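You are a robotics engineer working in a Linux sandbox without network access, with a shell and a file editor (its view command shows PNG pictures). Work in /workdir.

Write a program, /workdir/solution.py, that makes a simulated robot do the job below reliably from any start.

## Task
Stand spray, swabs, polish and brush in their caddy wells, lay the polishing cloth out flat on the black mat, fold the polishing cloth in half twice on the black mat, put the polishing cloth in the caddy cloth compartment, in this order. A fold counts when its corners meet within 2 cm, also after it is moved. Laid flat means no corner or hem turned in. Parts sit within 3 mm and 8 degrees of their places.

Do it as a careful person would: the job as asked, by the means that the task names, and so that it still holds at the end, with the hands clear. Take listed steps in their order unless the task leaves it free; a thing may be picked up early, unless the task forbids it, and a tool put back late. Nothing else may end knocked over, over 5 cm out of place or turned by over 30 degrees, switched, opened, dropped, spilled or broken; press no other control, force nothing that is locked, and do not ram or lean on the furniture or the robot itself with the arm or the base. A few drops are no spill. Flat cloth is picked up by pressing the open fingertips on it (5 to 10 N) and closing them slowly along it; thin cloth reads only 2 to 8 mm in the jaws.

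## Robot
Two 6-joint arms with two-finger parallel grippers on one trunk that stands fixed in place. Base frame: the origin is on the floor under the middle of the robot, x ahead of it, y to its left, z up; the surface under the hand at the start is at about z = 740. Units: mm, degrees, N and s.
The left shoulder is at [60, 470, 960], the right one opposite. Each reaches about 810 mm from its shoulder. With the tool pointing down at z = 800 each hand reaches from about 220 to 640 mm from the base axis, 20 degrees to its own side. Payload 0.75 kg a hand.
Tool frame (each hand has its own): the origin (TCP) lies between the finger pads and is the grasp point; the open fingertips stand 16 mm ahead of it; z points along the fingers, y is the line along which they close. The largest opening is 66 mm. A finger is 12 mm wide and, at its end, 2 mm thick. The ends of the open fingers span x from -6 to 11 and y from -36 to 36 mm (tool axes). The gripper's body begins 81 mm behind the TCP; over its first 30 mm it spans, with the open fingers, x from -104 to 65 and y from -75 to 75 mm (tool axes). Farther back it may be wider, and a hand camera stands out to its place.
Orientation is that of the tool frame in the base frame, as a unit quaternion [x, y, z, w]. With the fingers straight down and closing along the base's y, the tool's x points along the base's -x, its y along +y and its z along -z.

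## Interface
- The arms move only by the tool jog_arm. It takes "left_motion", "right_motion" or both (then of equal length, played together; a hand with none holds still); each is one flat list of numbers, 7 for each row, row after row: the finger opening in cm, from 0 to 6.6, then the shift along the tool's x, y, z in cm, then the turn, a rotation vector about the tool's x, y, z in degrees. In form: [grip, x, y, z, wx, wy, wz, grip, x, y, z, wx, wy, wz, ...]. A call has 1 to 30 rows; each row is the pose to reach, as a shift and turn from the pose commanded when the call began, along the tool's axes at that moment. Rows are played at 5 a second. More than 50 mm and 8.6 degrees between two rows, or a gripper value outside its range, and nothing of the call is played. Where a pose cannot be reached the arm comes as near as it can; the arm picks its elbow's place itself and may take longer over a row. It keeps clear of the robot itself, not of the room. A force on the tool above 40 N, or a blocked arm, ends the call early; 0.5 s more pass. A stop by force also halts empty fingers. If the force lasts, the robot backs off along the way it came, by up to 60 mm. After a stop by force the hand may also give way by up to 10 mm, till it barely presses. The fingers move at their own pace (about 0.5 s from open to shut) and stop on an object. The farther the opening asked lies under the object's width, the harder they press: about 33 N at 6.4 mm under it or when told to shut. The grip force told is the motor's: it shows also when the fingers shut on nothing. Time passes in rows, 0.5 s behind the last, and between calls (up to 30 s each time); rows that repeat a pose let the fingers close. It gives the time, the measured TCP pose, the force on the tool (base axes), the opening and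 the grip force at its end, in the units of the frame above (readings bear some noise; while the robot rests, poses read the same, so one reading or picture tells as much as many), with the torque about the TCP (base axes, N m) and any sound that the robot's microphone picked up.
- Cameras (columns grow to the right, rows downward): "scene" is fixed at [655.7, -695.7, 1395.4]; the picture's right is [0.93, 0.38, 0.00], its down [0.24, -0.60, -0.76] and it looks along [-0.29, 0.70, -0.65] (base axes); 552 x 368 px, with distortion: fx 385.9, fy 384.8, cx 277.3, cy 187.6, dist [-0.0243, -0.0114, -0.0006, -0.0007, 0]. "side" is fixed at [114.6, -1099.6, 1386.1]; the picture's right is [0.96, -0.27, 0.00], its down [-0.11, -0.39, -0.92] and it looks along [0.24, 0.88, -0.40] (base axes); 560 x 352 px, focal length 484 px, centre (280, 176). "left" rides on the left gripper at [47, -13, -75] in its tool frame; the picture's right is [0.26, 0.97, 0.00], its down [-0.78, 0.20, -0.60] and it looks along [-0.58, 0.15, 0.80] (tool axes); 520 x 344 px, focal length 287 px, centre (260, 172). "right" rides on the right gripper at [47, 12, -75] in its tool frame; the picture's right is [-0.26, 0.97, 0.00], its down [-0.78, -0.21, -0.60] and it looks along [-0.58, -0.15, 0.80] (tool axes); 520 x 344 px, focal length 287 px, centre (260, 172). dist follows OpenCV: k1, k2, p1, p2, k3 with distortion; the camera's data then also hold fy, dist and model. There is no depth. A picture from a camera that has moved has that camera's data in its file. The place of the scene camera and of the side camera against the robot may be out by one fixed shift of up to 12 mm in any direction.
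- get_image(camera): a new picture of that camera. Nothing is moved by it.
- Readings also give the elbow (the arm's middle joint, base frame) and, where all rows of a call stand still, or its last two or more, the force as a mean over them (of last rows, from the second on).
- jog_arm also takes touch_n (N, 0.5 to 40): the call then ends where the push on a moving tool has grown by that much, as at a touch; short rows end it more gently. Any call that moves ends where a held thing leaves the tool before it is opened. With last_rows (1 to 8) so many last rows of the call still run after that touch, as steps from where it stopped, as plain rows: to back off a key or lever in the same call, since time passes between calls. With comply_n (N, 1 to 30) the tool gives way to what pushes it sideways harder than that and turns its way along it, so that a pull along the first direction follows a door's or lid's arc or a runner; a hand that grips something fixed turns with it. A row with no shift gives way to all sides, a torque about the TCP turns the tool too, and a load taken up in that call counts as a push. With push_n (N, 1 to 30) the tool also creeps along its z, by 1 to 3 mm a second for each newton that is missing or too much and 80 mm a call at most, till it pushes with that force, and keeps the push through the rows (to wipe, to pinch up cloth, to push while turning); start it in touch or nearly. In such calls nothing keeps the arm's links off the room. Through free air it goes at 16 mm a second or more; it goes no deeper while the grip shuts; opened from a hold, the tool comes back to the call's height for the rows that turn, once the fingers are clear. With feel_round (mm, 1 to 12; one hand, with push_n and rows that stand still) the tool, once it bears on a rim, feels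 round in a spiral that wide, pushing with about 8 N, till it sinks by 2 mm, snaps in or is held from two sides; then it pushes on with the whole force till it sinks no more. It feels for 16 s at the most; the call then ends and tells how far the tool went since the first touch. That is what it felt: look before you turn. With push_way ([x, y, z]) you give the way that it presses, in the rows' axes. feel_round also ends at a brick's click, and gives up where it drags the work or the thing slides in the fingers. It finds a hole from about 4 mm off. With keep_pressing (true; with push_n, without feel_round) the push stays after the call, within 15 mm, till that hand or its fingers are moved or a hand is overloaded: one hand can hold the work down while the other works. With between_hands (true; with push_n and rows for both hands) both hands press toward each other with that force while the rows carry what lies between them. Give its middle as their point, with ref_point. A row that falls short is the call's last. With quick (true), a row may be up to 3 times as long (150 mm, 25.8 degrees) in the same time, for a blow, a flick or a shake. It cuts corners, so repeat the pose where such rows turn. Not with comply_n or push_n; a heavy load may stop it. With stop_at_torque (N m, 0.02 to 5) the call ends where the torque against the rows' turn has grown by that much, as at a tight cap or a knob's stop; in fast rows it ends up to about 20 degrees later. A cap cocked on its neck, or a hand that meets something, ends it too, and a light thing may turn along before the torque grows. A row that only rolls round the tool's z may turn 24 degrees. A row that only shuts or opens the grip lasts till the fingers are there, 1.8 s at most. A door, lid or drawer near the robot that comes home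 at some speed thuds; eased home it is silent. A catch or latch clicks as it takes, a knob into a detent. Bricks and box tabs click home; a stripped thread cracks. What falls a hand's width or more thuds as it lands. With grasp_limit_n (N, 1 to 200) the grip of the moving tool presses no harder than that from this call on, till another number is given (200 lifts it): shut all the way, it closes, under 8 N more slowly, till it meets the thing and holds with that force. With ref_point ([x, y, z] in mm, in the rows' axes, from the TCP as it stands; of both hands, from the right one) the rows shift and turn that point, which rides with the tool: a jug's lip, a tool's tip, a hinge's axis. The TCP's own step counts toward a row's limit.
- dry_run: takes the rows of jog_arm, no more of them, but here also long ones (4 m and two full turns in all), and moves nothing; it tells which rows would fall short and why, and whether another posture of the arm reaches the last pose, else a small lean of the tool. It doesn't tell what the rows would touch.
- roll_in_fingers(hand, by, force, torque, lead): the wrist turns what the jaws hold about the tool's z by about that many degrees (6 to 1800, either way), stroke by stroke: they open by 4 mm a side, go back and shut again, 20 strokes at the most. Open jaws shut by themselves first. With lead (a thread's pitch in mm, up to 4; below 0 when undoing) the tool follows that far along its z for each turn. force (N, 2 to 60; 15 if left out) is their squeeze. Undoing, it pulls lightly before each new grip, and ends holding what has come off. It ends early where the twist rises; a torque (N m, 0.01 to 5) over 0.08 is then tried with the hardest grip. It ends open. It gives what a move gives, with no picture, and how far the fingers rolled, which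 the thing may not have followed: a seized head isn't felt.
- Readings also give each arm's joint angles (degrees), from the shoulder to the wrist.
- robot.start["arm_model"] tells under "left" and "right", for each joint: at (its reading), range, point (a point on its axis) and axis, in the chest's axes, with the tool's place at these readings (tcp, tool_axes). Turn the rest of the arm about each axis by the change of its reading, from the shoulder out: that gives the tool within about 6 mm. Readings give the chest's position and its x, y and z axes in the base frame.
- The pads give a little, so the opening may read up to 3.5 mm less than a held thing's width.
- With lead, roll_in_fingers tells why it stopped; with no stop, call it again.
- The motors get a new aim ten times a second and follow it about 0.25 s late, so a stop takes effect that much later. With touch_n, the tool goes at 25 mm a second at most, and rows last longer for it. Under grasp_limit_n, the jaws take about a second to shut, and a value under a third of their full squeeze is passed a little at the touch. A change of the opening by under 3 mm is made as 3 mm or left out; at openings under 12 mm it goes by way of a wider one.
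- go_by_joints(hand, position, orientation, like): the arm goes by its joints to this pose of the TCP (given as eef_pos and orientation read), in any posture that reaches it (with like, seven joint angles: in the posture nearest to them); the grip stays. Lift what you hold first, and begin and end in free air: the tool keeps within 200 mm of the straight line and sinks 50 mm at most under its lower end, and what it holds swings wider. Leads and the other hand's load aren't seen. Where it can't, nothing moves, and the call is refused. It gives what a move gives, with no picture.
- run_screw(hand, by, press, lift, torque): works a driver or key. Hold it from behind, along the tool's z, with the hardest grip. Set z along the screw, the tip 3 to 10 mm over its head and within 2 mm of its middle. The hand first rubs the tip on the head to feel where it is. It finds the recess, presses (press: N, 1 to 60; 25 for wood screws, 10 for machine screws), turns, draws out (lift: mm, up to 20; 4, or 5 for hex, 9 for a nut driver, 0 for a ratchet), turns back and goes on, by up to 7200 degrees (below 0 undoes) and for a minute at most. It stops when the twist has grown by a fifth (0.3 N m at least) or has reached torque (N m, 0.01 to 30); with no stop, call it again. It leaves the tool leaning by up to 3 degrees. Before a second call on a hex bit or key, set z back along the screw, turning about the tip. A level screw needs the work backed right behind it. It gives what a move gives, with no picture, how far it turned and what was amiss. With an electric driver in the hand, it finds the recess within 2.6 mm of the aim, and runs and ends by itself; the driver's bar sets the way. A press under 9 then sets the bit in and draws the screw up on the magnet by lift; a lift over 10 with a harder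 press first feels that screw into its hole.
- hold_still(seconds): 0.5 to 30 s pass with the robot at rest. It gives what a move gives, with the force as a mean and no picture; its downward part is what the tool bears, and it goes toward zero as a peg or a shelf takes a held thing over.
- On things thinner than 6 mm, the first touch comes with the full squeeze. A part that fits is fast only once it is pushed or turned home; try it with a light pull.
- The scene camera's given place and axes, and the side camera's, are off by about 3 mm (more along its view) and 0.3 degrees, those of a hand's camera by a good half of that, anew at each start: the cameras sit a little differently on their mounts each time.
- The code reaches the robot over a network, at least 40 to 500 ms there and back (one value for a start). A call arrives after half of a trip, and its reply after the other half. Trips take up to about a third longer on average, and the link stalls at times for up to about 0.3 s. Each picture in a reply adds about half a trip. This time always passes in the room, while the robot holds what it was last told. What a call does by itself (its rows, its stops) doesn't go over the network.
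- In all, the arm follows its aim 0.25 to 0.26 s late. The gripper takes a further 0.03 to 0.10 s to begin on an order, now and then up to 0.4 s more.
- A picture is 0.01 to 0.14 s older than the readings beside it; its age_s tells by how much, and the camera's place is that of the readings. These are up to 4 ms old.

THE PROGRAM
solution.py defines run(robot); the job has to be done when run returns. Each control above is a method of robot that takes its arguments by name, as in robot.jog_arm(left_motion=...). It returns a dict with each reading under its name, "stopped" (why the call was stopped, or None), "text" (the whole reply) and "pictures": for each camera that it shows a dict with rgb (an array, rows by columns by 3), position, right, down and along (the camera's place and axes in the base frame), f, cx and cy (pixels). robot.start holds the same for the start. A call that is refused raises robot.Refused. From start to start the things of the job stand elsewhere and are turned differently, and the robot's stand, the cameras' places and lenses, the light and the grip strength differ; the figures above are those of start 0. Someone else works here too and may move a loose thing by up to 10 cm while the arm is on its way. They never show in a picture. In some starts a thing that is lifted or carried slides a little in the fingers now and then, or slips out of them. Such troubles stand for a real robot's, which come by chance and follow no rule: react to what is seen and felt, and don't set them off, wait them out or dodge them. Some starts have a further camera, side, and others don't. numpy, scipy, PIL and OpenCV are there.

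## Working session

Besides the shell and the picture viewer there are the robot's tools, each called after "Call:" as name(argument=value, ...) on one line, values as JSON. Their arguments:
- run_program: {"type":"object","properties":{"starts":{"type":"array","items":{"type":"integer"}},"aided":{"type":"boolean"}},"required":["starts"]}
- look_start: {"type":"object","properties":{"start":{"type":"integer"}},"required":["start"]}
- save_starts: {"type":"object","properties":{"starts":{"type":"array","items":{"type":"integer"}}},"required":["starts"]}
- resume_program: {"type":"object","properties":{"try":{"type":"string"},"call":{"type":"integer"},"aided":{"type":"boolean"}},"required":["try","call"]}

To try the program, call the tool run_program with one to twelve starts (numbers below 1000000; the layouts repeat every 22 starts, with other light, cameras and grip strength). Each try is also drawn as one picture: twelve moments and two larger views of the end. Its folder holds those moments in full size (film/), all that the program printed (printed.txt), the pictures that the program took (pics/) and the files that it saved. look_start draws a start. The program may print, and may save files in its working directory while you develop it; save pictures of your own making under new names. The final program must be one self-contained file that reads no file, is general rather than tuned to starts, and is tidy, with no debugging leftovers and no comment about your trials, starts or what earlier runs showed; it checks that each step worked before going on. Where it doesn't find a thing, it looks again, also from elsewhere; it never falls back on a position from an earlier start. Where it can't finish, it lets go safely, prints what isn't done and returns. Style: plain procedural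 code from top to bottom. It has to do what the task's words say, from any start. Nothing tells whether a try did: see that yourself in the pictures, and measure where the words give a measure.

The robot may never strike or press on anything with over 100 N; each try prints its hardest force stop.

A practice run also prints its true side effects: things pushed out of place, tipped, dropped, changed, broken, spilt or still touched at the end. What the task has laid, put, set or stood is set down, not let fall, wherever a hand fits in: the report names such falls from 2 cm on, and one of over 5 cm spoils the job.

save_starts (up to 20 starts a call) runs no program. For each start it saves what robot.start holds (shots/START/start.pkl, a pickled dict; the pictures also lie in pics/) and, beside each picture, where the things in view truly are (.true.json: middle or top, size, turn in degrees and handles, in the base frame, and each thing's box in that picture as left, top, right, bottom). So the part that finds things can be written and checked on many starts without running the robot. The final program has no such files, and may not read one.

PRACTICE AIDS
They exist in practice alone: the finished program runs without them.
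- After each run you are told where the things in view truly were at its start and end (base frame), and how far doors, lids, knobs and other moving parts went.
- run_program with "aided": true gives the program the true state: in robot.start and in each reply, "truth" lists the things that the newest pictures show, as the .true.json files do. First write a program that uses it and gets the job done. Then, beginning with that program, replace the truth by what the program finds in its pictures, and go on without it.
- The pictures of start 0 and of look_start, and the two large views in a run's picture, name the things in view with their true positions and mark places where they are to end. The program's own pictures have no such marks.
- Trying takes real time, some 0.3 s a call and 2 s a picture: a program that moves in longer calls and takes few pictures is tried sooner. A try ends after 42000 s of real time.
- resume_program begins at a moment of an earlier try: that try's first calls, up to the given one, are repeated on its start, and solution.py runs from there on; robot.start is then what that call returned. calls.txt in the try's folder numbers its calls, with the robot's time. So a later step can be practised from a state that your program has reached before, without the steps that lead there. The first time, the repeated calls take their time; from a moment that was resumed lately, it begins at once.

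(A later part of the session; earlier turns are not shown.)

Call:
run_program(starts=[173,174,195,196,217,218,239,240,261,262,283,284], aided=true)

```text
start 173: the program ran to its end; ended at 331 s after 265 calls; force stops 0; side effects: none; picture: runs/041_start173/film.png
truly, at the start (base frame, mm): spray bottle middle [314.0, 316.0, 791.0], turned 150.0 degrees; swab tube middle [447.0, 64.0, 781.0], turned 145.0 degrees; polish bottle middle [337.0, 265.0, 777.0], turned 172.0 degrees; lens brush middle [419.0, 439.0, 780.0], turned -75.0 degrees; polishing cloth middle [475.0, -132.0, 755.0], its own corners [[468.0, -16.0, 741.0], [494.0, -99.0, 741.0], [571.0, -256.0, 741.0], [387.0, -138.0, 741.0]], 35% lying open; black mat top [463.0, -87.0, 740.0], turned -95.0 degrees; caddy cloth compartment top [491.0, 217.0, 744.0], turned -95.0 degrees; disc care caddy middle [494.0, 257.0, 753.0], turned -95.0 degrees
truly, at the end (base frame, mm): spray bottle middle [314.0, 316.0, 791.0], turned 150.0 degrees; swab tube middle [528.0, 353.0, 785.0], turned -174.0 degrees; polish bottle middle [337.0, 265.0, 777.0], turned 172.0 degrees; lens brush middle [419.0, 439.0, 780.0], turned -75.0 degrees; polishing cloth middle [477.0, -32.0, 742.0], its own corners [[337.0, 121.0, 744.0], [335.0, -171.0, 741.0], [577.0, -182.0, 751.0], [538.0, 86.0, 747.0]], 87% lying open; black mat top [463.0, -87.0, 740.0], turned -95.0 degrees; caddy cloth compartment top [491.0, 217.0, 744.0], turned -95.0 degrees; disc care caddy middle [494.0, 257.0, 753.0], turned -95.0 degrees

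start 174: the program ran to its end; ended at 440 s after 325 calls; force stops 0; side effects: none; picture: runs/041_start174/film.png
truly, at the start (base frame, mm): spray bottle middle [323.0, 125.0, 791.0], turned -116.0 degrees; swab tube middle [433.0, 429.0, 781.0], turned 98.0 degrees; polish bottle middle [324.0, 452.0, 777.0], turned -38.0 degrees; lens brush middle [312.0, 247.0, 780.0], turned -62.0 degrees; polishing cloth middle [507.0, -162.0, 754.0], its own corners [[504.0, -54.0, 741.0], [521.0, -135.0, 741.0], [581.0, -305.0, 741.0], [434.0, -156.0, 741.0]], 34% lying open; black mat top [488.0, -94.0, 740.0], turned -92.0 degrees; caddy cloth compartment top [501.0, 211.0, 744.0], turned -92.0 degrees; disc care caddy middle [502.0, 250.0, 753.0], turned -92.0 degrees
truly, at the end (base frame, mm): spray bottle middle [580.0, 347.0, 795.0], turned -64.0 degrees; swab tube middle [433.0, 429.0, 781.0], turned 98.0 degrees; polish bottle middle [324.0, 452.0, 777.0], turned -38.0 degrees; lens brush middle [312.0, 247.0, 780.0], turned -62.0 degrees; polishing cloth middle [472.0, -42.0, 744.0], its own corners [[321.0, 93.0, 748.0], [350.0, -197.0, 741.0], [589.0, -179.0, 742.0], [540.0, 83.0, 742.0]], 82% lying open; black mat top [488.0, -94.0, 740.0], turned -92.0 degrees; caddy cloth compartment top [501.0, 211.0, 744.0], turned -92.0 degrees; disc care caddy middle [502.0, 250.0, 753.0], turned -92.0 degrees

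start 195: the program ran to its end; ended at 471 s after 328 calls; force stops 0; side effects: none; picture: runs/041_start195/film.png
truly, at the start (base frame, mm): spray bottle middle [314.0, 316.0, 791.0], turned 150.0 degrees; swab tube middle [447.0, 64.0, 781.0], turned 145.0 degrees; polish bottle middle [337.0, 265.0, 777.0], turned 172.0 degrees; lens brush middle [419.0, 439.0, 780.0], turned -75.0 degrees; polishing cloth middle [475.0, -132.0, 755.0], its own corners [[468.0, -16.0, 741.0], [494.0, -99.0, 741.0], [571.0, -256.0, 741.0], [387.0, -138.0, 741.0]], 35% lying open; black mat top [463.0, -87.0, 740.0], turned -95.0 degrees; caddy cloth compartment top [491.0, 217.0, 744.0], turned -95.0 degrees; disc care caddy middle [494.0, 257.0, 753.0], turned -95.0 degrees
truly, at the end (base frame, mm): spray bottle middle [314.0, 316.0, 791.0], turned 150.0 degrees; swab tube middle [528.0, 354.0, 785.0], turned -174.0 degrees; polish bottle middle [337.0, 265.0, 777.0], turned 172.0 degrees; lens brush middle [419.0, 439.0, 780.0], turned -75.0 degrees; polishing cloth middle [475.0, -47.0, 742.0], its own corners [[321.0, 92.0, 742.0], [344.0, -197.0, 741.0], [587.0, -190.0, 744.0], [558.0, 97.0, 744.0]], 90% lying open; black mat top [463.0, -87.0, 740.0], turned -95.0 degrees; caddy cloth compartment top [491.0, 217.0, 744.0], turned -95.0 degrees; disc care caddy middle [494.0, 257.0, 753.0], turned -95.0 degrees

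start 196: the program ran to its end; ended at 373 s after 264 calls; force stops 0; side effects: none; picture: runs/041_start196/film.png
truly, at the start (base frame, mm): spray bottle middle [323.0, 125.0, 791.0], turned -116.0 degrees; swab tube middle [433.0, 430.0, 781.0], turned 98.0 degrees; polish bottle middle [324.0, 452.0, 777.0], turned -38.0 degrees; lens brush middle [312.0, 247.0, 780.0], turned -62.0 degrees; polishing cloth middle [507.0, -162.0, 754.0], its own corners [[504.0, -54.0, 741.0], [522.0, -134.0, 741.0], [581.0, -305.0, 741.0], [434.0, -156.0, 741.0]], 34% lying open; black mat top [488.0, -94.0, 740.0], turned -92.0 degrees; caddy cloth compartment top [501.0, 211.0, 744.0], turned -92.0 degrees; disc care caddy middle [502.0, 251.0, 753.0], turned -92.0 degrees
truly, at the end (base frame, mm): spray bottle middle [580.0, 347.0, 795.0], turned -64.0 degrees; swab tube middle [433.0, 430.0, 781.0], turned 98.0 degrees; polish bottle middle [324.0, 452.0, 777.0], turned -38.0 degrees; lens brush middle [312.0, 247.0, 780.0], turned -62.0 degrees; polishing cloth middle [475.0, -46.0, 744.0], its own corners [[326.0, 91.0, 741.0], [353.0, -198.0, 741.0], [585.0, -187.0, 744.0], [543.0, 77.0, 758.0]], 80% lying open; black mat top [488.0, -94.0, 740.0], turned -92.0 degrees; caddy cloth compartment top [501.0, 211.0, 744.0], turned -92.0 degrees; disc care caddy middle [502.0, 251.0, 753.0], turned -92.0 degrees

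start 217: the program ran to its end; ended at 296 s after 229 calls; force stops 0; side effects: none; picture: runs/041_start217/film.png
truly, at the start (base frame, mm): spray bottle middle [314.0, 316.0, 791.0], turned 150.0 degrees; swab tube middle [447.0, 64.0, 781.0], turned 145.0 degrees; polish bottle middle [337.0, 265.0, 777.0], turned 172.0 degrees; lens brush middle [419.0, 439.0, 780.0], turned -75.0 degrees; polishing cloth middle [475.0, -132.0, 755.0], its own corners [[468.0, -16.0, 741.0], [494.0, -99.0, 741.0], [571.0, -256.0, 741.0], [387.0, -138.0, 741.0]], 35% lying open; black mat top [463.0, -87.0, 740.0], turned -95.0 degrees; caddy cloth compartment top [491.0, 217.0, 744.0], turned -95.0 degrees; disc care caddy middle [494.0, 257.0, 753.0], turned -95.0 degrees
truly, at the end (base frame, mm): spray bottle middle [314.0, 316.0, 791.0], turned 150.0 degrees; swab tube middle [528.0, 353.0, 785.0], turned -174.0 degrees; polish bottle middle [337.0, 265.0, 777.0], turned 172.0 degrees; lens brush middle [419.0, 439.0, 780.0], turned -75.0 degrees; polishing cloth middle [409.0, -78.0, 743.0], its own corners [[525.0, 84.0, 744.0], [548.0, -208.0, 741.0], [286.0, -243.0, 741.0], [260.0, 51.0, 741.0]], 93% lying open; black mat top [463.0, -87.0, 740.0], turned -95.0 degrees; caddy cloth compartment top [491.0, 217.0, 744.0], turned -95.0 degrees; disc care caddy middle [494.0, 257.0, 753.0], turned -95.0 degrees

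start 218: the program ran to its end; ended at 283 s after 232 calls; force stops 0; side effects: none; picture: runs/041_start218/film.png
truly, at the start (base frame, mm): spray bottle middle [323.0, 125.0, 791.0], turned -116.0 degrees; swab tube middle [433.0, 429.0, 781.0], turned 98.0 degrees; polish bottle middle [324.0, 452.0, 777.0], turned -38.0 degrees; lens brush middle [312.0, 247.0, 780.0], turned -62.0 degrees; polishing cloth middle [507.0, -162.0, 754.0], its own corners [[504.0, -54.0, 741.0], [521.0, -135.0, 741.0], [581.0, -305.0, 741.0], [434.0, -156.0, 741.0]], 34% lying open; black mat top [488.0, -94.0, 740.0], turned -92.0 degrees; caddy cloth compartment top [501.0, 211.0, 744.0], turned -92.0 degrees; disc care caddy middle [502.0, 250.0, 753.0], turned -92.0 degrees
truly, at the end (base frame, mm): spray bottle middle [581.0, 347.0, 795.0], turned -64.0 degrees; swab tube middle [433.0, 429.0, 781.0], turned 98.0 degrees; polish bottle middle [324.0, 452.0, 777.0], turned -38.0 degrees; lens brush middle [312.0, 247.0, 780.0], turned -62.0 degrees; polishing cloth middle [462.0, -52.0, 744.0], its own corners [[308.0, 80.0, 742.0], [343.0, -205.0, 741.0], [571.0, -190.0, 741.0], [527.0, 88.0, 743.0]], 81% lying open; black mat top [488.0, -94.0, 740.0], turned -92.0 degrees; caddy cloth compartment top [501.0, 211.0, 744.0], turned -92.0 degrees; disc care caddy middle [502.0, 250.0, 753.0], turned -92.0 degrees

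start 239: the program ran to its end; ended at 467 s after 334 calls; force stops 0; side effects: none; picture: runs/041_start239/film.png
truly, at the start (base frame, mm): spray bottle middle [314.0, 316.0, 791.0], turned 150.0 degrees; swab tube middle [447.0, 64.0, 781.0], turned 145.0 degrees; polish bottle middle [337.0, 265.0, 777.0], turned 172.0 degrees; lens brush middle [419.0, 439.0, 780.0], turned -75.0 degrees; polishing cloth middle [475.0, -132.0, 755.0], its own corners [[468.0, -16.0, 741.0], [494.0, -99.0, 741.0], [571.0, -256.0, 741.0], [387.0, -138.0, 741.0]], 35% lying open; black mat top [463.0, -87.0, 740.0], turned -95.0 degrees; caddy cloth compartment top [491.0, 217.0, 744.0], turned -95.0 degrees; disc care caddy middle [494.0, 257.0, 753.0], turned -95.0 degrees
truly, at the end (base frame, mm): spray bottle middle [314.0, 316.0, 791.0], turned 150.0 degrees; swab tube middle [527.0, 354.0, 785.0], turned -173.0 degrees; polish bottle middle [337.0, 265.0, 777.0], turned 172.0 degrees; lens brush middle [419.0, 439.0, 780.0], turned -75.0 degrees; polishing cloth middle [478.0, -39.0, 743.0], its own corners [[332.0, 107.0, 741.0], [342.0, -181.0, 741.0], [587.0, -186.0, 751.0], [564.0, 88.0, 750.0]], 85% lying open; black mat top [463.0, -87.0, 740.0], turned -95.0 degrees; caddy cloth compartment top [491.0, 217.0, 744.0], turned -95.0 degrees; disc care caddy middle [494.0, 257.0, 753.0], turned -95.0 degrees

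start 240: the program ran to its end; ended at 378 s after 246 calls; force stops 0; side effects: none; picture: runs/041_start240/film.png
truly, at the start (base frame, mm): spray bottle middle [323.0, 125.0, 791.0], turned -116.0 degrees; swab tube middle [433.0, 430.0, 781.0], turned 98.0 degrees; polish bottle middle [324.0, 452.0, 777.0], turned -38.0 degrees; lens brush middle [312.0, 247.0, 780.0], turned -62.0 degrees; polishing cloth middle [507.0, -162.0, 754.0], its own corners [[504.0, -54.0, 741.0], [522.0, -134.0, 741.0], [581.0, -305.0, 741.0], [434.0, -156.0, 741.0]], 34% lying open; black mat top [488.0, -94.0, 740.0], turned -92.0 degrees; caddy cloth compartment top [501.0, 211.0, 744.0], turned -92.0 degrees; disc care caddy middle [502.0, 251.0, 753.0], turned -92.0 degrees
truly, at the end (base frame, mm): spray bottle middle [580.0, 347.0, 795.0], turned -64.0 degrees; swab tube middle [433.0, 430.0, 781.0], turned 98.0 degrees; polish bottle middle [324.0, 452.0, 777.0], turned -38.0 degrees; lens brush middle [312.0, 247.0, 780.0], turned -62.0 degrees; polishing cloth middle [476.0, -38.0, 744.0], its own corners [[334.0, 100.0, 742.0], [350.0, -189.0, 742.0], [573.0, -175.0, 747.0], [559.0, 98.0, 744.0]], 77% lying open; black mat top [488.0, -94.0, 740.0], turned -92.0 degrees; caddy cloth compartment top [501.0, 211.0, 744.0], turned -92.0 degrees; disc care caddy middle [502.0, 251.0, 753.0], turned -92.0 degrees

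start 261: the program ran to its end; ended at 373 s after 290 calls; force stops 0; side effects: none; picture: runs/041_start261/film.png
truly, at the start (base frame, mm): spray bottle middle [314.0, 316.0, 791.0], turned 150.0 degrees; swab tube middle [447.0, 64.0, 781.0], turned 145.0 degrees; polish bottle middle [337.0, 265.0, 777.0], turned 172.0 degrees; lens brush middle [419.0, 439.0, 780.0], turned -75.0 degrees; polishing cloth middle [475.0, -132.0, 755.0], its own corners [[468.0, -16.0, 741.0], [494.0, -99.0, 741.0], [571.0, -256.0, 741.0], [387.0, -138.0, 741.0]], 35% lying open; black mat top [463.0, -87.0, 740.0], turned -95.0 degrees; caddy cloth compartment top [491.0, 217.0, 744.0], turned -95.0 degrees; disc care caddy middle [494.0, 257.0, 753.0], turned -95.0 degrees
truly, at the end (base frame, mm): spray bottle middle [314.0, 316.0, 791.0], turned 150.0 degrees; swab tube middle [528.0, 353.0, 785.0], turned -174.0 degrees; polish bottle middle [337.0, 265.0, 777.0], turned 172.0 degrees; lens brush middle [419.0, 439.0, 780.0], turned -75.0 degrees; polishing cloth middle [481.0, -38.0, 742.0], its own corners [[336.0, 110.0, 746.0], [342.0, -181.0, 741.0], [589.0, -186.0, 744.0], [570.0, 98.0, 746.0]], 89% lying open; black mat top [463.0, -87.0, 740.0], turned -95.0 degrees; caddy cloth compartment top [491.0, 217.0, 744.0], turned -95.0 degrees; disc care caddy middle [494.0, 257.0, 753.0], turned -95.0 degrees

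start 262: the program ran to its end; ended at 331 s after 239 calls; force stops 0; side effects: none; picture: runs/041_start262/film.png
truly, at the start (base frame, mm): spray bottle middle [323.0, 125.0, 791.0], turned -116.0 degrees; swab tube middle [433.0, 430.0, 781.0], turned 98.0 degrees; polish bottle middle [324.0, 452.0, 777.0], turned -38.0 degrees; lens brush middle [312.0, 247.0, 780.0], turned -62.0 degrees; polishing cloth middle [507.0, -162.0, 754.0], its own corners [[504.0, -54.0, 741.0], [522.0, -134.0, 741.0], [581.0, -305.0, 741.0], [434.0, -156.0, 741.0]], 34% lying open; black mat top [488.0, -94.0, 740.0], turned -92.0 degrees; caddy cloth compartment top [501.0, 211.0, 744.0], turned -92.0 degrees; disc care caddy middle [502.0, 251.0, 753.0], turned -92.0 degrees
truly, at the end (base frame, mm): spray bottle middle [581.0, 347.0, 795.0], turned -60.0 degrees; swab tube middle [433.0, 430.0, 781.0], turned 98.0 degrees; polish bottle middle [324.0, 452.0, 777.0], turned -38.0 degrees; lens brush middle [312.0, 247.0, 780.0], turned -62.0 degrees; polishing cloth middle [462.0, -54.0, 744.0], its own corners [[306.0, 75.0, 743.0], [351.0, -212.0, 742.0], [568.0, -186.0, 743.0], [515.0, 94.0, 743.0]], 79% lying open; black mat top [488.0, -94.0, 740.0], turned -92.0 degrees; caddy cloth compartment top [501.0, 211.0, 744.0], turned -92.0 degrees; disc care caddy middle [502.0, 251.0, 753.0], turned -92.0 degrees

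start 283: the program ran to its end; ended at 292 s after 231 calls; force stops 0; side effects: none; picture: runs/041_start283/film.png
truly, at the start (base frame, mm): spray bottle middle [314.0, 316.0, 791.0], turned 150.0 degrees; swab tube middle [447.0, 64.0, 781.0], turned 145.0 degrees; polish bottle middle [337.0, 265.0, 777.0], turned 172.0 degrees; lens brush middle [419.0, 439.0, 780.0], turned -75.0 degrees; polishing cloth middle [475.0, -132.0, 755.0], its own corners [[468.0, -16.0, 741.0], [494.0, -99.0, 741.0], [571.0, -256.0, 741.0], [387.0, -138.0, 741.0]], 35% lying open; black mat top [463.0, -87.0, 740.0], turned -95.0 degrees; caddy cloth compartment top [491.0, 217.0, 744.0], turned -95.0 degrees; disc care caddy middle [494.0, 257.0, 753.0], turned -95.0 degrees
truly, at the end (base frame, mm): spray bottle middle [314.0, 316.0, 791.0], turned 150.0 degrees; swab tube middle [528.0, 353.0, 785.0], turned -174.0 degrees; polish bottle middle [337.0, 265.0, 777.0], turned 172.0 degrees; lens brush middle [419.0, 439.0, 780.0], turned -75.0 degrees; polishing cloth middle [414.0, -75.0, 743.0], its own corners [[545.0, 81.0, 744.0], [541.0, -213.0, 741.0], [285.0, -232.0, 741.0], [292.0, 49.0, 741.0]], 94% lying open; black mat top [463.0, -87.0, 740.0], turned -95.0 degrees; caddy cloth compartment top [491.0, 217.0, 744.0], turned -95.0 degrees; disc care caddy middle [494.0, 257.0, 753.0], turned -95.0 degrees

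start 284: the program ran to its end; ended at 407 s after 265 calls; force stops 0; side effects: none; picture: runs/041_start284/film.png
truly, at the start (base frame, mm): spray bottle middle [323.0, 125.0, 791.0], turned -116.0 degrees; swab tube middle [433.0, 430.0, 781.0], turned 98.0 degrees; polish bottle middle [324.0, 452.0, 777.0], turned -38.0 degrees; lens brush middle [312.0, 247.0, 780.0], turned -62.0 degrees; polishing cloth middle [507.0, -162.0, 754.0], its own corners [[504.0, -54.0, 741.0], [522.0, -134.0, 741.0], [581.0, -305.0, 741.0], [434.0, -156.0, 741.0]], 34% lying open; black mat top [488.0, -94.0, 740.0], turned -92.0 degrees; caddy cloth compartment top [501.0, 211.0, 744.0], turned -92.0 degrees; disc care caddy middle [502.0, 251.0, 753.0], turned -92.0 degrees
truly, at the end (base frame, mm): spray bottle middle [581.0, 347.0, 795.0], turned -64.0 degrees; swab tube middle [433.0, 430.0, 781.0], turned 98.0 degrees; polish bottle middle [324.0, 452.0, 777.0], turned -38.0 degrees; lens brush middle [312.0, 247.0, 780.0], turned -62.0 degrees; polishing cloth middle [462.0, -61.0, 747.0], its own corners [[349.0, 51.0, 744.0], [345.0, -205.0, 741.0], [538.0, -185.0, 743.0], [496.0, 55.0, 746.0]], 65% lying open; black mat top [488.0, -94.0, 740.0], turned -92.0 degrees; caddy cloth compartment top [501.0, 211.0, 744.0], turned -92.0 degrees; disc care caddy middle [502.0, 251.0, 753.0], turned -92.0 degrees
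```

Call:
run_program(starts=[596,605,618,627,640,649,662,671,684,693,706,715], aided=true)

```text
start 596: the program ran to its end; ended at 484 s after 352 calls; force stops 0; side effects: none; picture: runs/042_start596/film.png
truly, at the start (base frame, mm): spray bottle middle [320.0, 141.0, 791.0], turned 13.0 degrees; swab tube middle [345.0, 429.0, 781.0], turned -164.0 degrees; polish bottle middle [362.0, 231.0, 777.0], turned -114.0 degrees; lens brush middle [348.0, 370.0, 780.0], turned -121.0 degrees; polishing cloth middle [557.0, -151.0, 754.0], its own corners [[552.0, -34.0, 741.0], [571.0, -123.0, 742.0], [655.0, -274.0, 741.0], [438.0, -162.0, 741.0]], 34% lying open; black mat top [496.0, -124.0, 740.0], turned -96.0 degrees; caddy cloth compartment top [527.0, 180.0, 744.0], turned -96.0 degrees; disc care caddy middle [531.0, 220.0, 753.0], turned -96.0 degrees
truly, at the end (base frame, mm): spray bottle middle [320.0, 141.0, 791.0], turned 13.0 degrees; swab tube middle [345.0, 429.0, 781.0], turned -164.0 degrees; polish bottle middle [362.0, 231.0, 777.0], turned -114.0 degrees; lens brush middle [348.0, 370.0, 780.0], turned -121.0 degrees; polishing cloth middle [400.0, -40.0, 745.0], its own corners [[351.0, -126.0, 741.0], [343.0, -127.0, 744.0], [337.0, -116.0, 742.0], [349.0, -122.0, 742.0]], 26% lying open; black mat top [496.0, -124.0, 740.0], turned -96.0 degrees; caddy cloth compartment top [527.0, 180.0, 744.0], turned -96.0 degrees; disc care caddy middle [531.0, 220.0, 753.0], turned -96.0 degrees

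start 605: the program ran to its end; ended at 518 s after 402 calls; force stops 0; side effects: none; picture: runs/042_start605/film.png
truly, at the start (base frame, mm): spray bottle middle [332.0, 174.0, 791.0], turned 32.0 degrees; swab tube middle [333.0, 430.0, 781.0], turned -113.0 degrees; polish bottle middle [333.0, 301.0, 777.0], turned -166.0 degrees; lens brush middle [298.0, 376.0, 780.0], turned -84.0 degrees; polishing cloth middle [520.0, -191.0, 753.0], its own corners [[526.0, -79.0, 741.0], [533.0, -176.0, 741.0], [574.0, -352.0, 741.0], [392.0, -190.0, 741.0]], 37% lying open; black mat top [471.0, -85.0, 740.0], turned -93.0 degrees; caddy cloth compartment top [489.0, 220.0, 744.0], turned -93.0 degrees; disc care caddy middle [491.0, 260.0, 753.0], turned -93.0 degrees
truly, at the end (base frame, mm): spray bottle middle [332.0, 174.0, 791.0], turned 32.0 degrees; swab tube middle [333.0, 430.0, 781.0], turned -113.0 degrees; polish bottle middle [333.0, 301.0, 777.0], turned -166.0 degrees; lens brush middle [298.0, 376.0, 780.0], turned -84.0 degrees; polishing cloth middle [370.0, -41.0, 744.0], its own corners [[321.0, -124.0, 741.0], [320.0, -130.0, 747.0], [317.0, -128.0, 742.0], [316.0, -122.0, 742.0]], 26% lying open; black mat top [471.0, -85.0, 740.0], turned -93.0 degrees; caddy cloth compartment top [489.0, 220.0, 744.0], turned -93.0 degrees; disc care caddy middle [491.0, 260.0, 753.0], turned -93.0 degrees

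start 618: the program ran to its end; ended at 778 s after 478 calls; force stops 0; side effects: none; picture: runs/042_start618/film.png
truly, at the start (base frame, mm): spray bottle middle [320.0, 141.0, 791.0], turned 13.0 degrees; swab tube middle [345.0, 429.0, 781.0], turned -164.0 degrees; polish bottle middle [362.0, 231.0, 777.0], turned -114.0 degrees; lens brush middle [348.0, 370.0, 780.0], turned -121.0 degrees; polishing cloth middle [557.0, -151.0, 754.0], its own corners [[552.0, -34.0, 741.0], [571.0, -123.0, 742.0], [655.0, -274.0, 741.0], [438.0, -162.0, 741.0]], 34% lying open; black mat top [496.0, -124.0, 740.0], turned -96.0 degrees; caddy cloth compartment top [527.0, 180.0, 744.0], turned -96.0 degrees; disc care caddy middle [531.0, 220.0, 753.0], turned -96.0 degrees
truly, at the end (base frame, mm): spray bottle middle [320.0, 141.0, 791.0], turned 13.0 degrees; swab tube middle [345.0, 429.0, 781.0], turned -164.0 degrees; polish bottle middle [362.0, 231.0, 777.0], turned -114.0 degrees; lens brush middle [348.0, 370.0, 780.0], turned -121.0 degrees; polishing cloth middle [448.0, -119.0, 745.0], its own corners [[585.0, 25.0, 741.0], [517.0, -226.0, 741.0], [373.0, -280.0, 741.0], [341.0, 14.0, 741.0]], 75% lying open; black mat top [496.0, -124.0, 740.0], turned -96.0 degrees; caddy cloth compartment top [527.0, 180.0, 744.0], turned -96.0 degrees; disc care caddy middle [531.0, 220.0, 753.0], turned -96.0 degrees

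start 627: the program ran to its end; ended at 533 s after 409 calls; force stops 0; side effects: none; picture: runs/042_start627/film.png
truly, at the start (base frame, mm): spray bottle middle [332.0, 174.0, 791.0], turned 32.0 degrees; swab tube middle [333.0, 430.0, 781.0], turned -113.0 degrees; polish bottle middle [333.0, 301.0, 777.0], turned -166.0 degrees; lens brush middle [298.0, 376.0, 780.0], turned -84.0 degrees; polishing cloth middle [520.0, -192.0, 753.0], its own corners [[526.0, -79.0, 741.0], [533.0, -176.0, 741.0], [573.0, -352.0, 741.0], [392.0, -190.0, 741.0]], 37% lying open; black mat top [471.0, -85.0, 740.0], turned -93.0 degrees; caddy cloth compartment top [489.0, 220.0, 744.0], turned -93.0 degrees; disc care caddy middle [492.0, 260.0, 753.0], turned -93.0 degrees
truly, at the end (base frame, mm): spray bottle middle [332.0, 174.0, 791.0], turned 32.0 degrees; swab tube middle [333.0, 430.0, 781.0], turned -113.0 degrees; polish bottle middle [333.0, 301.0, 777.0], turned -166.0 degrees; lens brush middle [298.0, 376.0, 780.0], turned -84.0 degrees; polishing cloth middle [364.0, -41.0, 744.0], its own corners [[315.0, -124.0, 742.0], [303.0, -125.0, 748.0], [301.0, -120.0, 743.0], [300.0, -117.0, 742.0]], 26% lying open; black mat top [471.0, -85.0, 740.0], turned -93.0 degrees; caddy cloth compartment top [489.0, 220.0, 744.0], turned -93.0 degrees; disc care caddy middle [492.0, 260.0, 753.0], turned -93.0 degrees

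start 640: the program ran to its end; ended at 588 s after 410 calls; force stops 0; side effects: none; picture: runs/042_start640/film.png
truly, at the start (base frame, mm): spray bottle middle [320.0, 141.0, 791.0], turned 13.0 degrees; swab tube middle [345.0, 429.0, 781.0], turned -164.0 degrees; polish bottle middle [362.0, 231.0, 777.0], turned -114.0 degrees; lens brush middle [348.0, 370.0, 780.0], turned -121.0 degrees; polishing cloth middle [557.0, -151.0, 754.0], its own corners [[552.0, -34.0, 741.0], [571.0, -123.0, 742.0], [655.0, -274.0, 741.0], [438.0, -162.0, 741.0]], 34% lying open; black mat top [496.0, -124.0, 740.0], turned -96.0 degrees; caddy cloth compartment top [527.0, 180.0, 744.0], turned -96.0 degrees; disc care caddy middle [531.0, 220.0, 753.0], turned -96.0 degrees
truly, at the end (base frame, mm): spray bottle middle [320.0, 141.0, 791.0], turned 13.0 degrees; swab tube middle [345.0, 429.0, 781.0], turned -164.0 degrees; polish bottle middle [362.0, 231.0, 777.0], turned -114.0 degrees; lens brush middle [348.0, 370.0, 780.0], turned -121.0 degrees; polishing cloth middle [508.0, -93.0, 748.0], its own corners [[600.0, 22.0, 741.0], [504.0, -239.0, 741.0], [379.0, -143.0, 744.0], [554.0, 29.0, 742.0]], 44% lying open; black mat top [496.0, -124.0, 740.0], turned -96.0 degrees; caddy cloth compartment top [527.0, 180.0, 744.0], turned -96.0 degrees; disc care caddy middle [531.0, 220.0, 753.0], turned -96.0 degrees

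start 649: the program ran to its end; ended at 246 s after 177 calls; force stops 0; side effects: none; picture: runs/042_start649/film.png
truly, at the start (base frame, mm): spray bottle middle [332.0, 174.0, 791.0], turned 32.0 degrees; swab tube middle [333.0, 430.0, 781.0], turned -113.0 degrees; polish bottle middle [333.0, 301.0, 777.0], turned -166.0 degrees; lens brush middle [298.0, 376.0, 780.0], turned -84.0 degrees; polishing cloth middle [520.0, -191.0, 753.0], its own corners [[526.0, -79.0, 741.0], [533.0, -176.0, 741.0], [574.0, -352.0, 741.0], [392.0, -190.0, 741.0]], 37% lying open; black mat top [471.0, -85.0, 740.0], turned -93.0 degrees; caddy cloth compartment top [489.0, 220.0, 744.0], turned -93.0 degrees; disc care caddy middle [491.0, 260.0, 753.0], turned -93.0 degrees
truly, at the end (base frame, mm): spray bottle middle [332.0, 174.0, 791.0], turned 32.0 degrees; swab tube middle [333.0, 430.0, 781.0], turned -113.0 degrees; polish bottle middle [333.0, 301.0, 777.0], turned -166.0 degrees; lens brush middle [298.0, 376.0, 780.0], turned -84.0 degrees; polishing cloth middle [459.0, -53.0, 744.0], its own corners [[311.0, 84.0, 743.0], [337.0, -203.0, 741.0], [549.0, -192.0, 743.0], [507.0, 86.0, 743.0]], 82% lying open; black mat top [471.0, -85.0, 740.0], turned -93.0 degrees; caddy cloth compartment top [489.0, 220.0, 744.0], turned -93.0 degrees; disc care caddy middle [491.0, 260.0, 753.0], turned -93.0 degrees

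start 662: the program ran to its end; ended at 730 s after 555 calls; force stops 0; side effects: none; picture: runs/042_start662/film.png
truly, at the start (base frame, mm): spray bottle middle [320.0, 141.0, 791.0], turned 13.0 degrees; swab tube middle [345.0, 429.0, 781.0], turned -164.0 degrees; polish bottle middle [362.0, 231.0, 777.0], turned -114.0 degrees; lens brush middle [348.0, 370.0, 780.0], turned -121.0 degrees; polishing cloth middle [557.0, -151.0, 754.0], its own corners [[552.0, -34.0, 741.0], [571.0, -123.0, 742.0], [655.0, -274.0, 741.0], [438.0, -162.0, 741.0]], 34% lying open; black mat top [496.0, -124.0, 740.0], turned -96.0 degrees; caddy cloth compartment top [527.0, 180.0, 744.0], turned -96.0 degrees; disc care caddy middle [531.0, 220.0, 753.0], turned -96.0 degrees
truly, at the end (base frame, mm): spray bottle middle [320.0, 141.0, 791.0], turned 13.0 degrees; swab tube middle [345.0, 429.0, 781.0], turned -164.0 degrees; polish bottle middle [362.0, 231.0, 777.0], turned -114.0 degrees; lens brush middle [348.0, 370.0, 780.0], turned -121.0 degrees; polishing cloth middle [379.0, -94.0, 752.0], its own corners [[529.0, -183.0, 741.0], [264.0, -132.0, 741.0], [256.0, -103.0, 741.0], [382.0, -75.0, 741.0]], 35% lying open; black mat top [496.0, -124.0, 740.0], turned -96.0 degrees; caddy cloth compartment top [527.0, 180.0, 744.0], turned -96.0 degrees; disc care caddy middle [531.0, 220.0, 753.0], turned -96.0 degrees

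start 671: the program ran to its end; ended at 715 s after 480 calls; force stops 0; side effects: none; picture: runs/042_start671/film.png
truly, at the start (base frame, mm): spray bottle middle [332.0, 174.0, 791.0], turned 32.0 degrees; swab tube middle [333.0, 430.0, 781.0], turned -113.0 degrees; polish bottle middle [333.0, 301.0, 777.0], turned -166.0 degrees; lens brush middle [298.0, 376.0, 780.0], turned -84.0 degrees; polishing cloth middle [520.0, -192.0, 753.0], its own corners [[526.0, -79.0, 741.0], [533.0, -176.0, 741.0], [573.0, -352.0, 741.0], [392.0, -190.0, 741.0]], 37% lying open; black mat top [471.0, -85.0, 740.0], turned -93.0 degrees; caddy cloth compartment top [489.0, 220.0, 744.0], turned -93.0 degrees; disc care caddy middle [492.0, 260.0, 753.0], turned -93.0 degrees
truly, at the end (base frame, mm): spray bottle middle [332.0, 174.0, 791.0], turned 32.0 degrees; swab tube middle [333.0, 430.0, 781.0], turned -113.0 degrees; polish bottle middle [333.0, 301.0, 777.0], turned -166.0 degrees; lens brush middle [298.0, 376.0, 780.0], turned -84.0 degrees; polishing cloth middle [491.0, -57.0, 749.0], its own corners [[541.0, 118.0, 741.0], [581.0, -150.0, 759.0], [591.0, -177.0, 748.0], [469.0, 2.0, 749.0]], 47% lying open; black mat top [471.0, -85.0, 740.0], turned -93.0 degrees; caddy cloth compartment top [486.0, 229.0, 744.0], turned -94.0 degrees; disc care caddy middle [488.0, 268.0, 753.0], turned -94.0 degrees

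start 684: the program ran to its end; ended at 636 s after 446 calls; force stops 0; side effects: none; picture: runs/042_start684/film.png
truly, at the start (base frame, mm): spray bottle middle [320.0, 141.0, 791.0], turned 13.0 degrees; swab tube middle [345.0, 429.0, 781.0], turned -164.0 degrees; polish bottle middle [362.0, 231.0, 777.0], turned -114.0 degrees; lens brush middle [348.0, 370.0, 780.0], turned -121.0 degrees; polishing cloth middle [557.0, -151.0, 754.0], its own corners [[552.0, -34.0, 741.0], [571.0, -123.0, 742.0], [655.0, -274.0, 741.0], [438.0, -162.0, 741.0]], 34% lying open; black mat top [496.0, -123.0, 740.0], turned -96.0 degrees; caddy cloth compartment top [527.0, 181.0, 744.0], turned -96.0 degrees; disc care caddy middle [531.0, 220.0, 753.0], turned -96.0 degrees
truly, at the end (base frame, mm): spray bottle middle [320.0, 141.0, 791.0], turned 13.0 degrees; swab tube middle [345.0, 429.0, 781.0], turned -164.0 degrees; polish bottle middle [362.0, 231.0, 777.0], turned -114.0 degrees; lens brush middle [348.0, 370.0, 780.0], turned -121.0 degrees; polishing cloth middle [539.0, -97.0, 747.0], its own corners [[493.0, 32.0, 742.0], [499.0, -219.0, 741.0], [499.0, -258.0, 741.0], [431.0, 29.0, 744.0]], 45% lying open; black mat top [496.0, -123.0, 740.0], turned -96.0 degrees; caddy cloth compartment top [527.0, 181.0, 744.0], turned -96.0 degrees; disc care caddy middle [531.0, 220.0, 753.0], turned -96.0 degrees

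start 693: the program ran to its end; ended at 770 s after 554 calls; force stops 0; side effects: none; picture: runs/042_start693/film.png
truly, at the start (base frame, mm): spray bottle middle [332.0, 174.0, 791.0], turned 32.0 degrees; swab tube middle [333.0, 430.0, 781.0], turned -113.0 degrees; polish bottle middle [333.0, 301.0, 777.0], turned -166.0 degrees; lens brush middle [298.0, 376.0, 780.0], turned -84.0 degrees; polishing cloth middle [520.0, -191.0, 753.0], its own corners [[526.0, -79.0, 741.0], [533.0, -176.0, 741.0], [574.0, -352.0, 741.0], [392.0, -190.0, 741.0]], 37% lying open; black mat top [471.0, -85.0, 740.0], turned -93.0 degrees; caddy cloth compartment top [489.0, 220.0, 744.0], turned -93.0 degrees; disc care caddy middle [491.0, 260.0, 753.0], turned -93.0 degrees
truly, at the end (base frame, mm): spray bottle middle [332.0, 174.0, 791.0], turned 32.0 degrees; swab tube middle [333.0, 430.0, 781.0], turned -113.0 degrees; polish bottle middle [333.0, 301.0, 777.0], turned -166.0 degrees; lens brush middle [298.0, 376.0, 780.0], turned -84.0 degrees; polishing cloth middle [354.0, -51.0, 744.0], its own corners [[297.0, -125.0, 742.0], [298.0, -133.0, 748.0], [288.0, -132.0, 743.0], [286.0, -124.0, 741.0]], 27% lying open; black mat top [471.0, -85.0, 740.0], turned -93.0 degrees; caddy cloth compartment top [489.0, 220.0, 744.0], turned -93.0 degrees; disc care caddy middle [491.0, 260.0, 753.0], turned -93.0 degrees

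start 706: the program ran to its end; ended at 816 s after 551 calls; force stops 0; side effects: none; picture: runs/042_start706/film.png
truly, at the start (base frame, mm): spray bottle middle [320.0, 141.0, 791.0], turned 13.0 degrees; swab tube middle [345.0, 429.0, 781.0], turned -164.0 degrees; polish bottle middle [362.0, 231.0, 777.0], turned -114.0 degrees; lens brush middle [348.0, 370.0, 780.0], turned -121.0 degrees; polishing cloth middle [557.0, -151.0, 754.0], its own corners [[552.0, -34.0, 741.0], [571.0, -123.0, 742.0], [655.0, -274.0, 741.0], [438.0, -162.0, 741.0]], 34% lying open; black mat top [496.0, -124.0, 740.0], turned -96.0 degrees; caddy cloth compartment top [527.0, 180.0, 744.0], turned -96.0 degrees; disc care caddy middle [531.0, 220.0, 753.0], turned -96.0 degrees
truly, at the end (base frame, mm): spray bottle middle [320.0, 141.0, 791.0], turned 13.0 degrees; swab tube middle [345.0, 429.0, 781.0], turned -164.0 degrees; polish bottle middle [362.0, 231.0, 777.0], turned -114.0 degrees; lens brush middle [348.0, 370.0, 780.0], turned -121.0 degrees; polishing cloth middle [525.0, -146.0, 747.0], its own corners [[389.0, -44.0, 741.0], [533.0, -278.0, 742.0], [521.0, -274.0, 744.0], [520.0, 3.0, 742.0]], 46% lying open; black mat top [496.0, -124.0, 740.0], turned -96.0 degrees; caddy cloth compartment top [527.0, 180.0, 744.0], turned -96.0 degrees; disc care caddy middle [531.0, 220.0, 753.0], turned -96.0 degrees

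start 715: the program ran to its end; ended at 884 s after 501 calls; force stops 0; side effects: none; picture: runs/042_start715/film.png
truly, at the start (base frame, mm): spray bottle middle [332.0, 174.0, 791.0], turned 32.0 degrees; swab tube middle [333.0, 430.0, 781.0], turned -113.0 degrees; polish bottle middle [333.0, 301.0, 777.0], turned -166.0 degrees; lens brush middle [298.0, 376.0, 780.0], turned -84.0 degrees; polishing cloth middle [520.0, -192.0, 753.0], its own corners [[526.0, -79.0, 741.0], [533.0, -176.0, 741.0], [573.0, -352.0, 741.0], [392.0, -190.0, 741.0]], 37% lying open; black mat top [471.0, -85.0, 740.0], turned -93.0 degrees; caddy cloth compartment top [489.0, 220.0, 744.0], turned -93.0 degrees; disc care caddy middle [492.0, 260.0, 753.0], turned -93.0 degrees
truly, at the end (base frame, mm): spray bottle middle [332.0, 174.0, 791.0], turned 32.0 degrees; swab tube middle [333.0, 430.0, 781.0], turned -113.0 degrees; polish bottle middle [333.0, 301.0, 777.0], turned -166.0 degrees; lens brush middle [298.0, 376.0, 780.0], turned -84.0 degrees; polishing cloth middle [420.0, -68.0, 744.0], its own corners [[542.0, 93.0, 741.0], [494.0, -194.0, 741.0], [308.0, -232.0, 741.0], [272.0, 61.0, 741.0]], 84% lying open; black mat top [471.0, -85.0, 740.0], turned -93.0 degrees; caddy cloth compartment top [489.0, 220.0, 744.0], turned -93.0 degrees; disc care caddy middle [492.0, 260.0, 753.0], turned -93.0 degrees
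```

```bash
cd /workdir; wc -l src/*.py dev/v.py dev/common.py dev/tail.py; ls runs | tail -26; cat dev/v.py
```

```text
  595 src/a_core.py
  368 src/b_bottles.py
  340 src/c_hands.py
  138 src/c_see.py
  472 src/d_cloth.py
   26 src/z_main.py
   20 dev/v.py
   25 dev/common.py
   44 dev/tail.py
 2028 total
040_start151
040_start152
041_start173
041_start174
041_start195
041_start196
041_start217
041_start218
041_start239
041_start240
041_start261
041_start262
041_start283
041_start284
042_start596
042_start605
042_start618
042_start627
042_start640
042_start649
042_start662
042_start671
042_start684
042_start693
042_start706
042_start715
A=[151+22*(1+k//2)+k%2 for k in range(12)]
B=[(154+2,154+11)[k%2]+22*(k//2)+440 for k in range(12)]
STARTS=A+B
def variant(k):
    V.update(steps=12,off=0,tries=2,least=2.6,spoil=0,again=50.0,deeper=-13.0,cross=None,depth=50,far=55,how='press',angle=1.3)
    if k<12:
        v=[dict(),dict(angle=0.8),dict(depth=75,far=70),dict(how='pinch',depth=48,far=45),dict(angle=1.7),dict(how='pinch',depth=42,far=30,angle=1.0)][k//2]
    else:
        k-=12
        v=[dict(off=-8),dict(off=-8,again=36.0),dict(off=-8,least=0.7,spoil=1),dict(off=-8,least=0.7,spoil=1,deeper=-4.0,cross=-0.8),dict(spoil=1),dict(spoil=1,deeper=-4.0,cross=-0.8)][k//2]
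    V.update(v); dbg('variant',v)
def stop_here(history,cloth,box):
    return history[-1:] in (['fold2'],['turn']) or START in A and history[-1:]==['fold1']
def run(robot):
    begin(robot); variant(STARTS.index(START))
    park(*HANDS); find_mat(); find_caddy(); snap('scene')
    near={n:truth(TRUE[n]) and (np.abs(to_frame(frame('mat'),truth(TRUE[n])['centre']))<MAT_HALF+45).all() for n in BOTTLES}
    for n in BOTTLES:
        if near[n]: stand_bottle(n)
    fold_and_stow_cloth()
```

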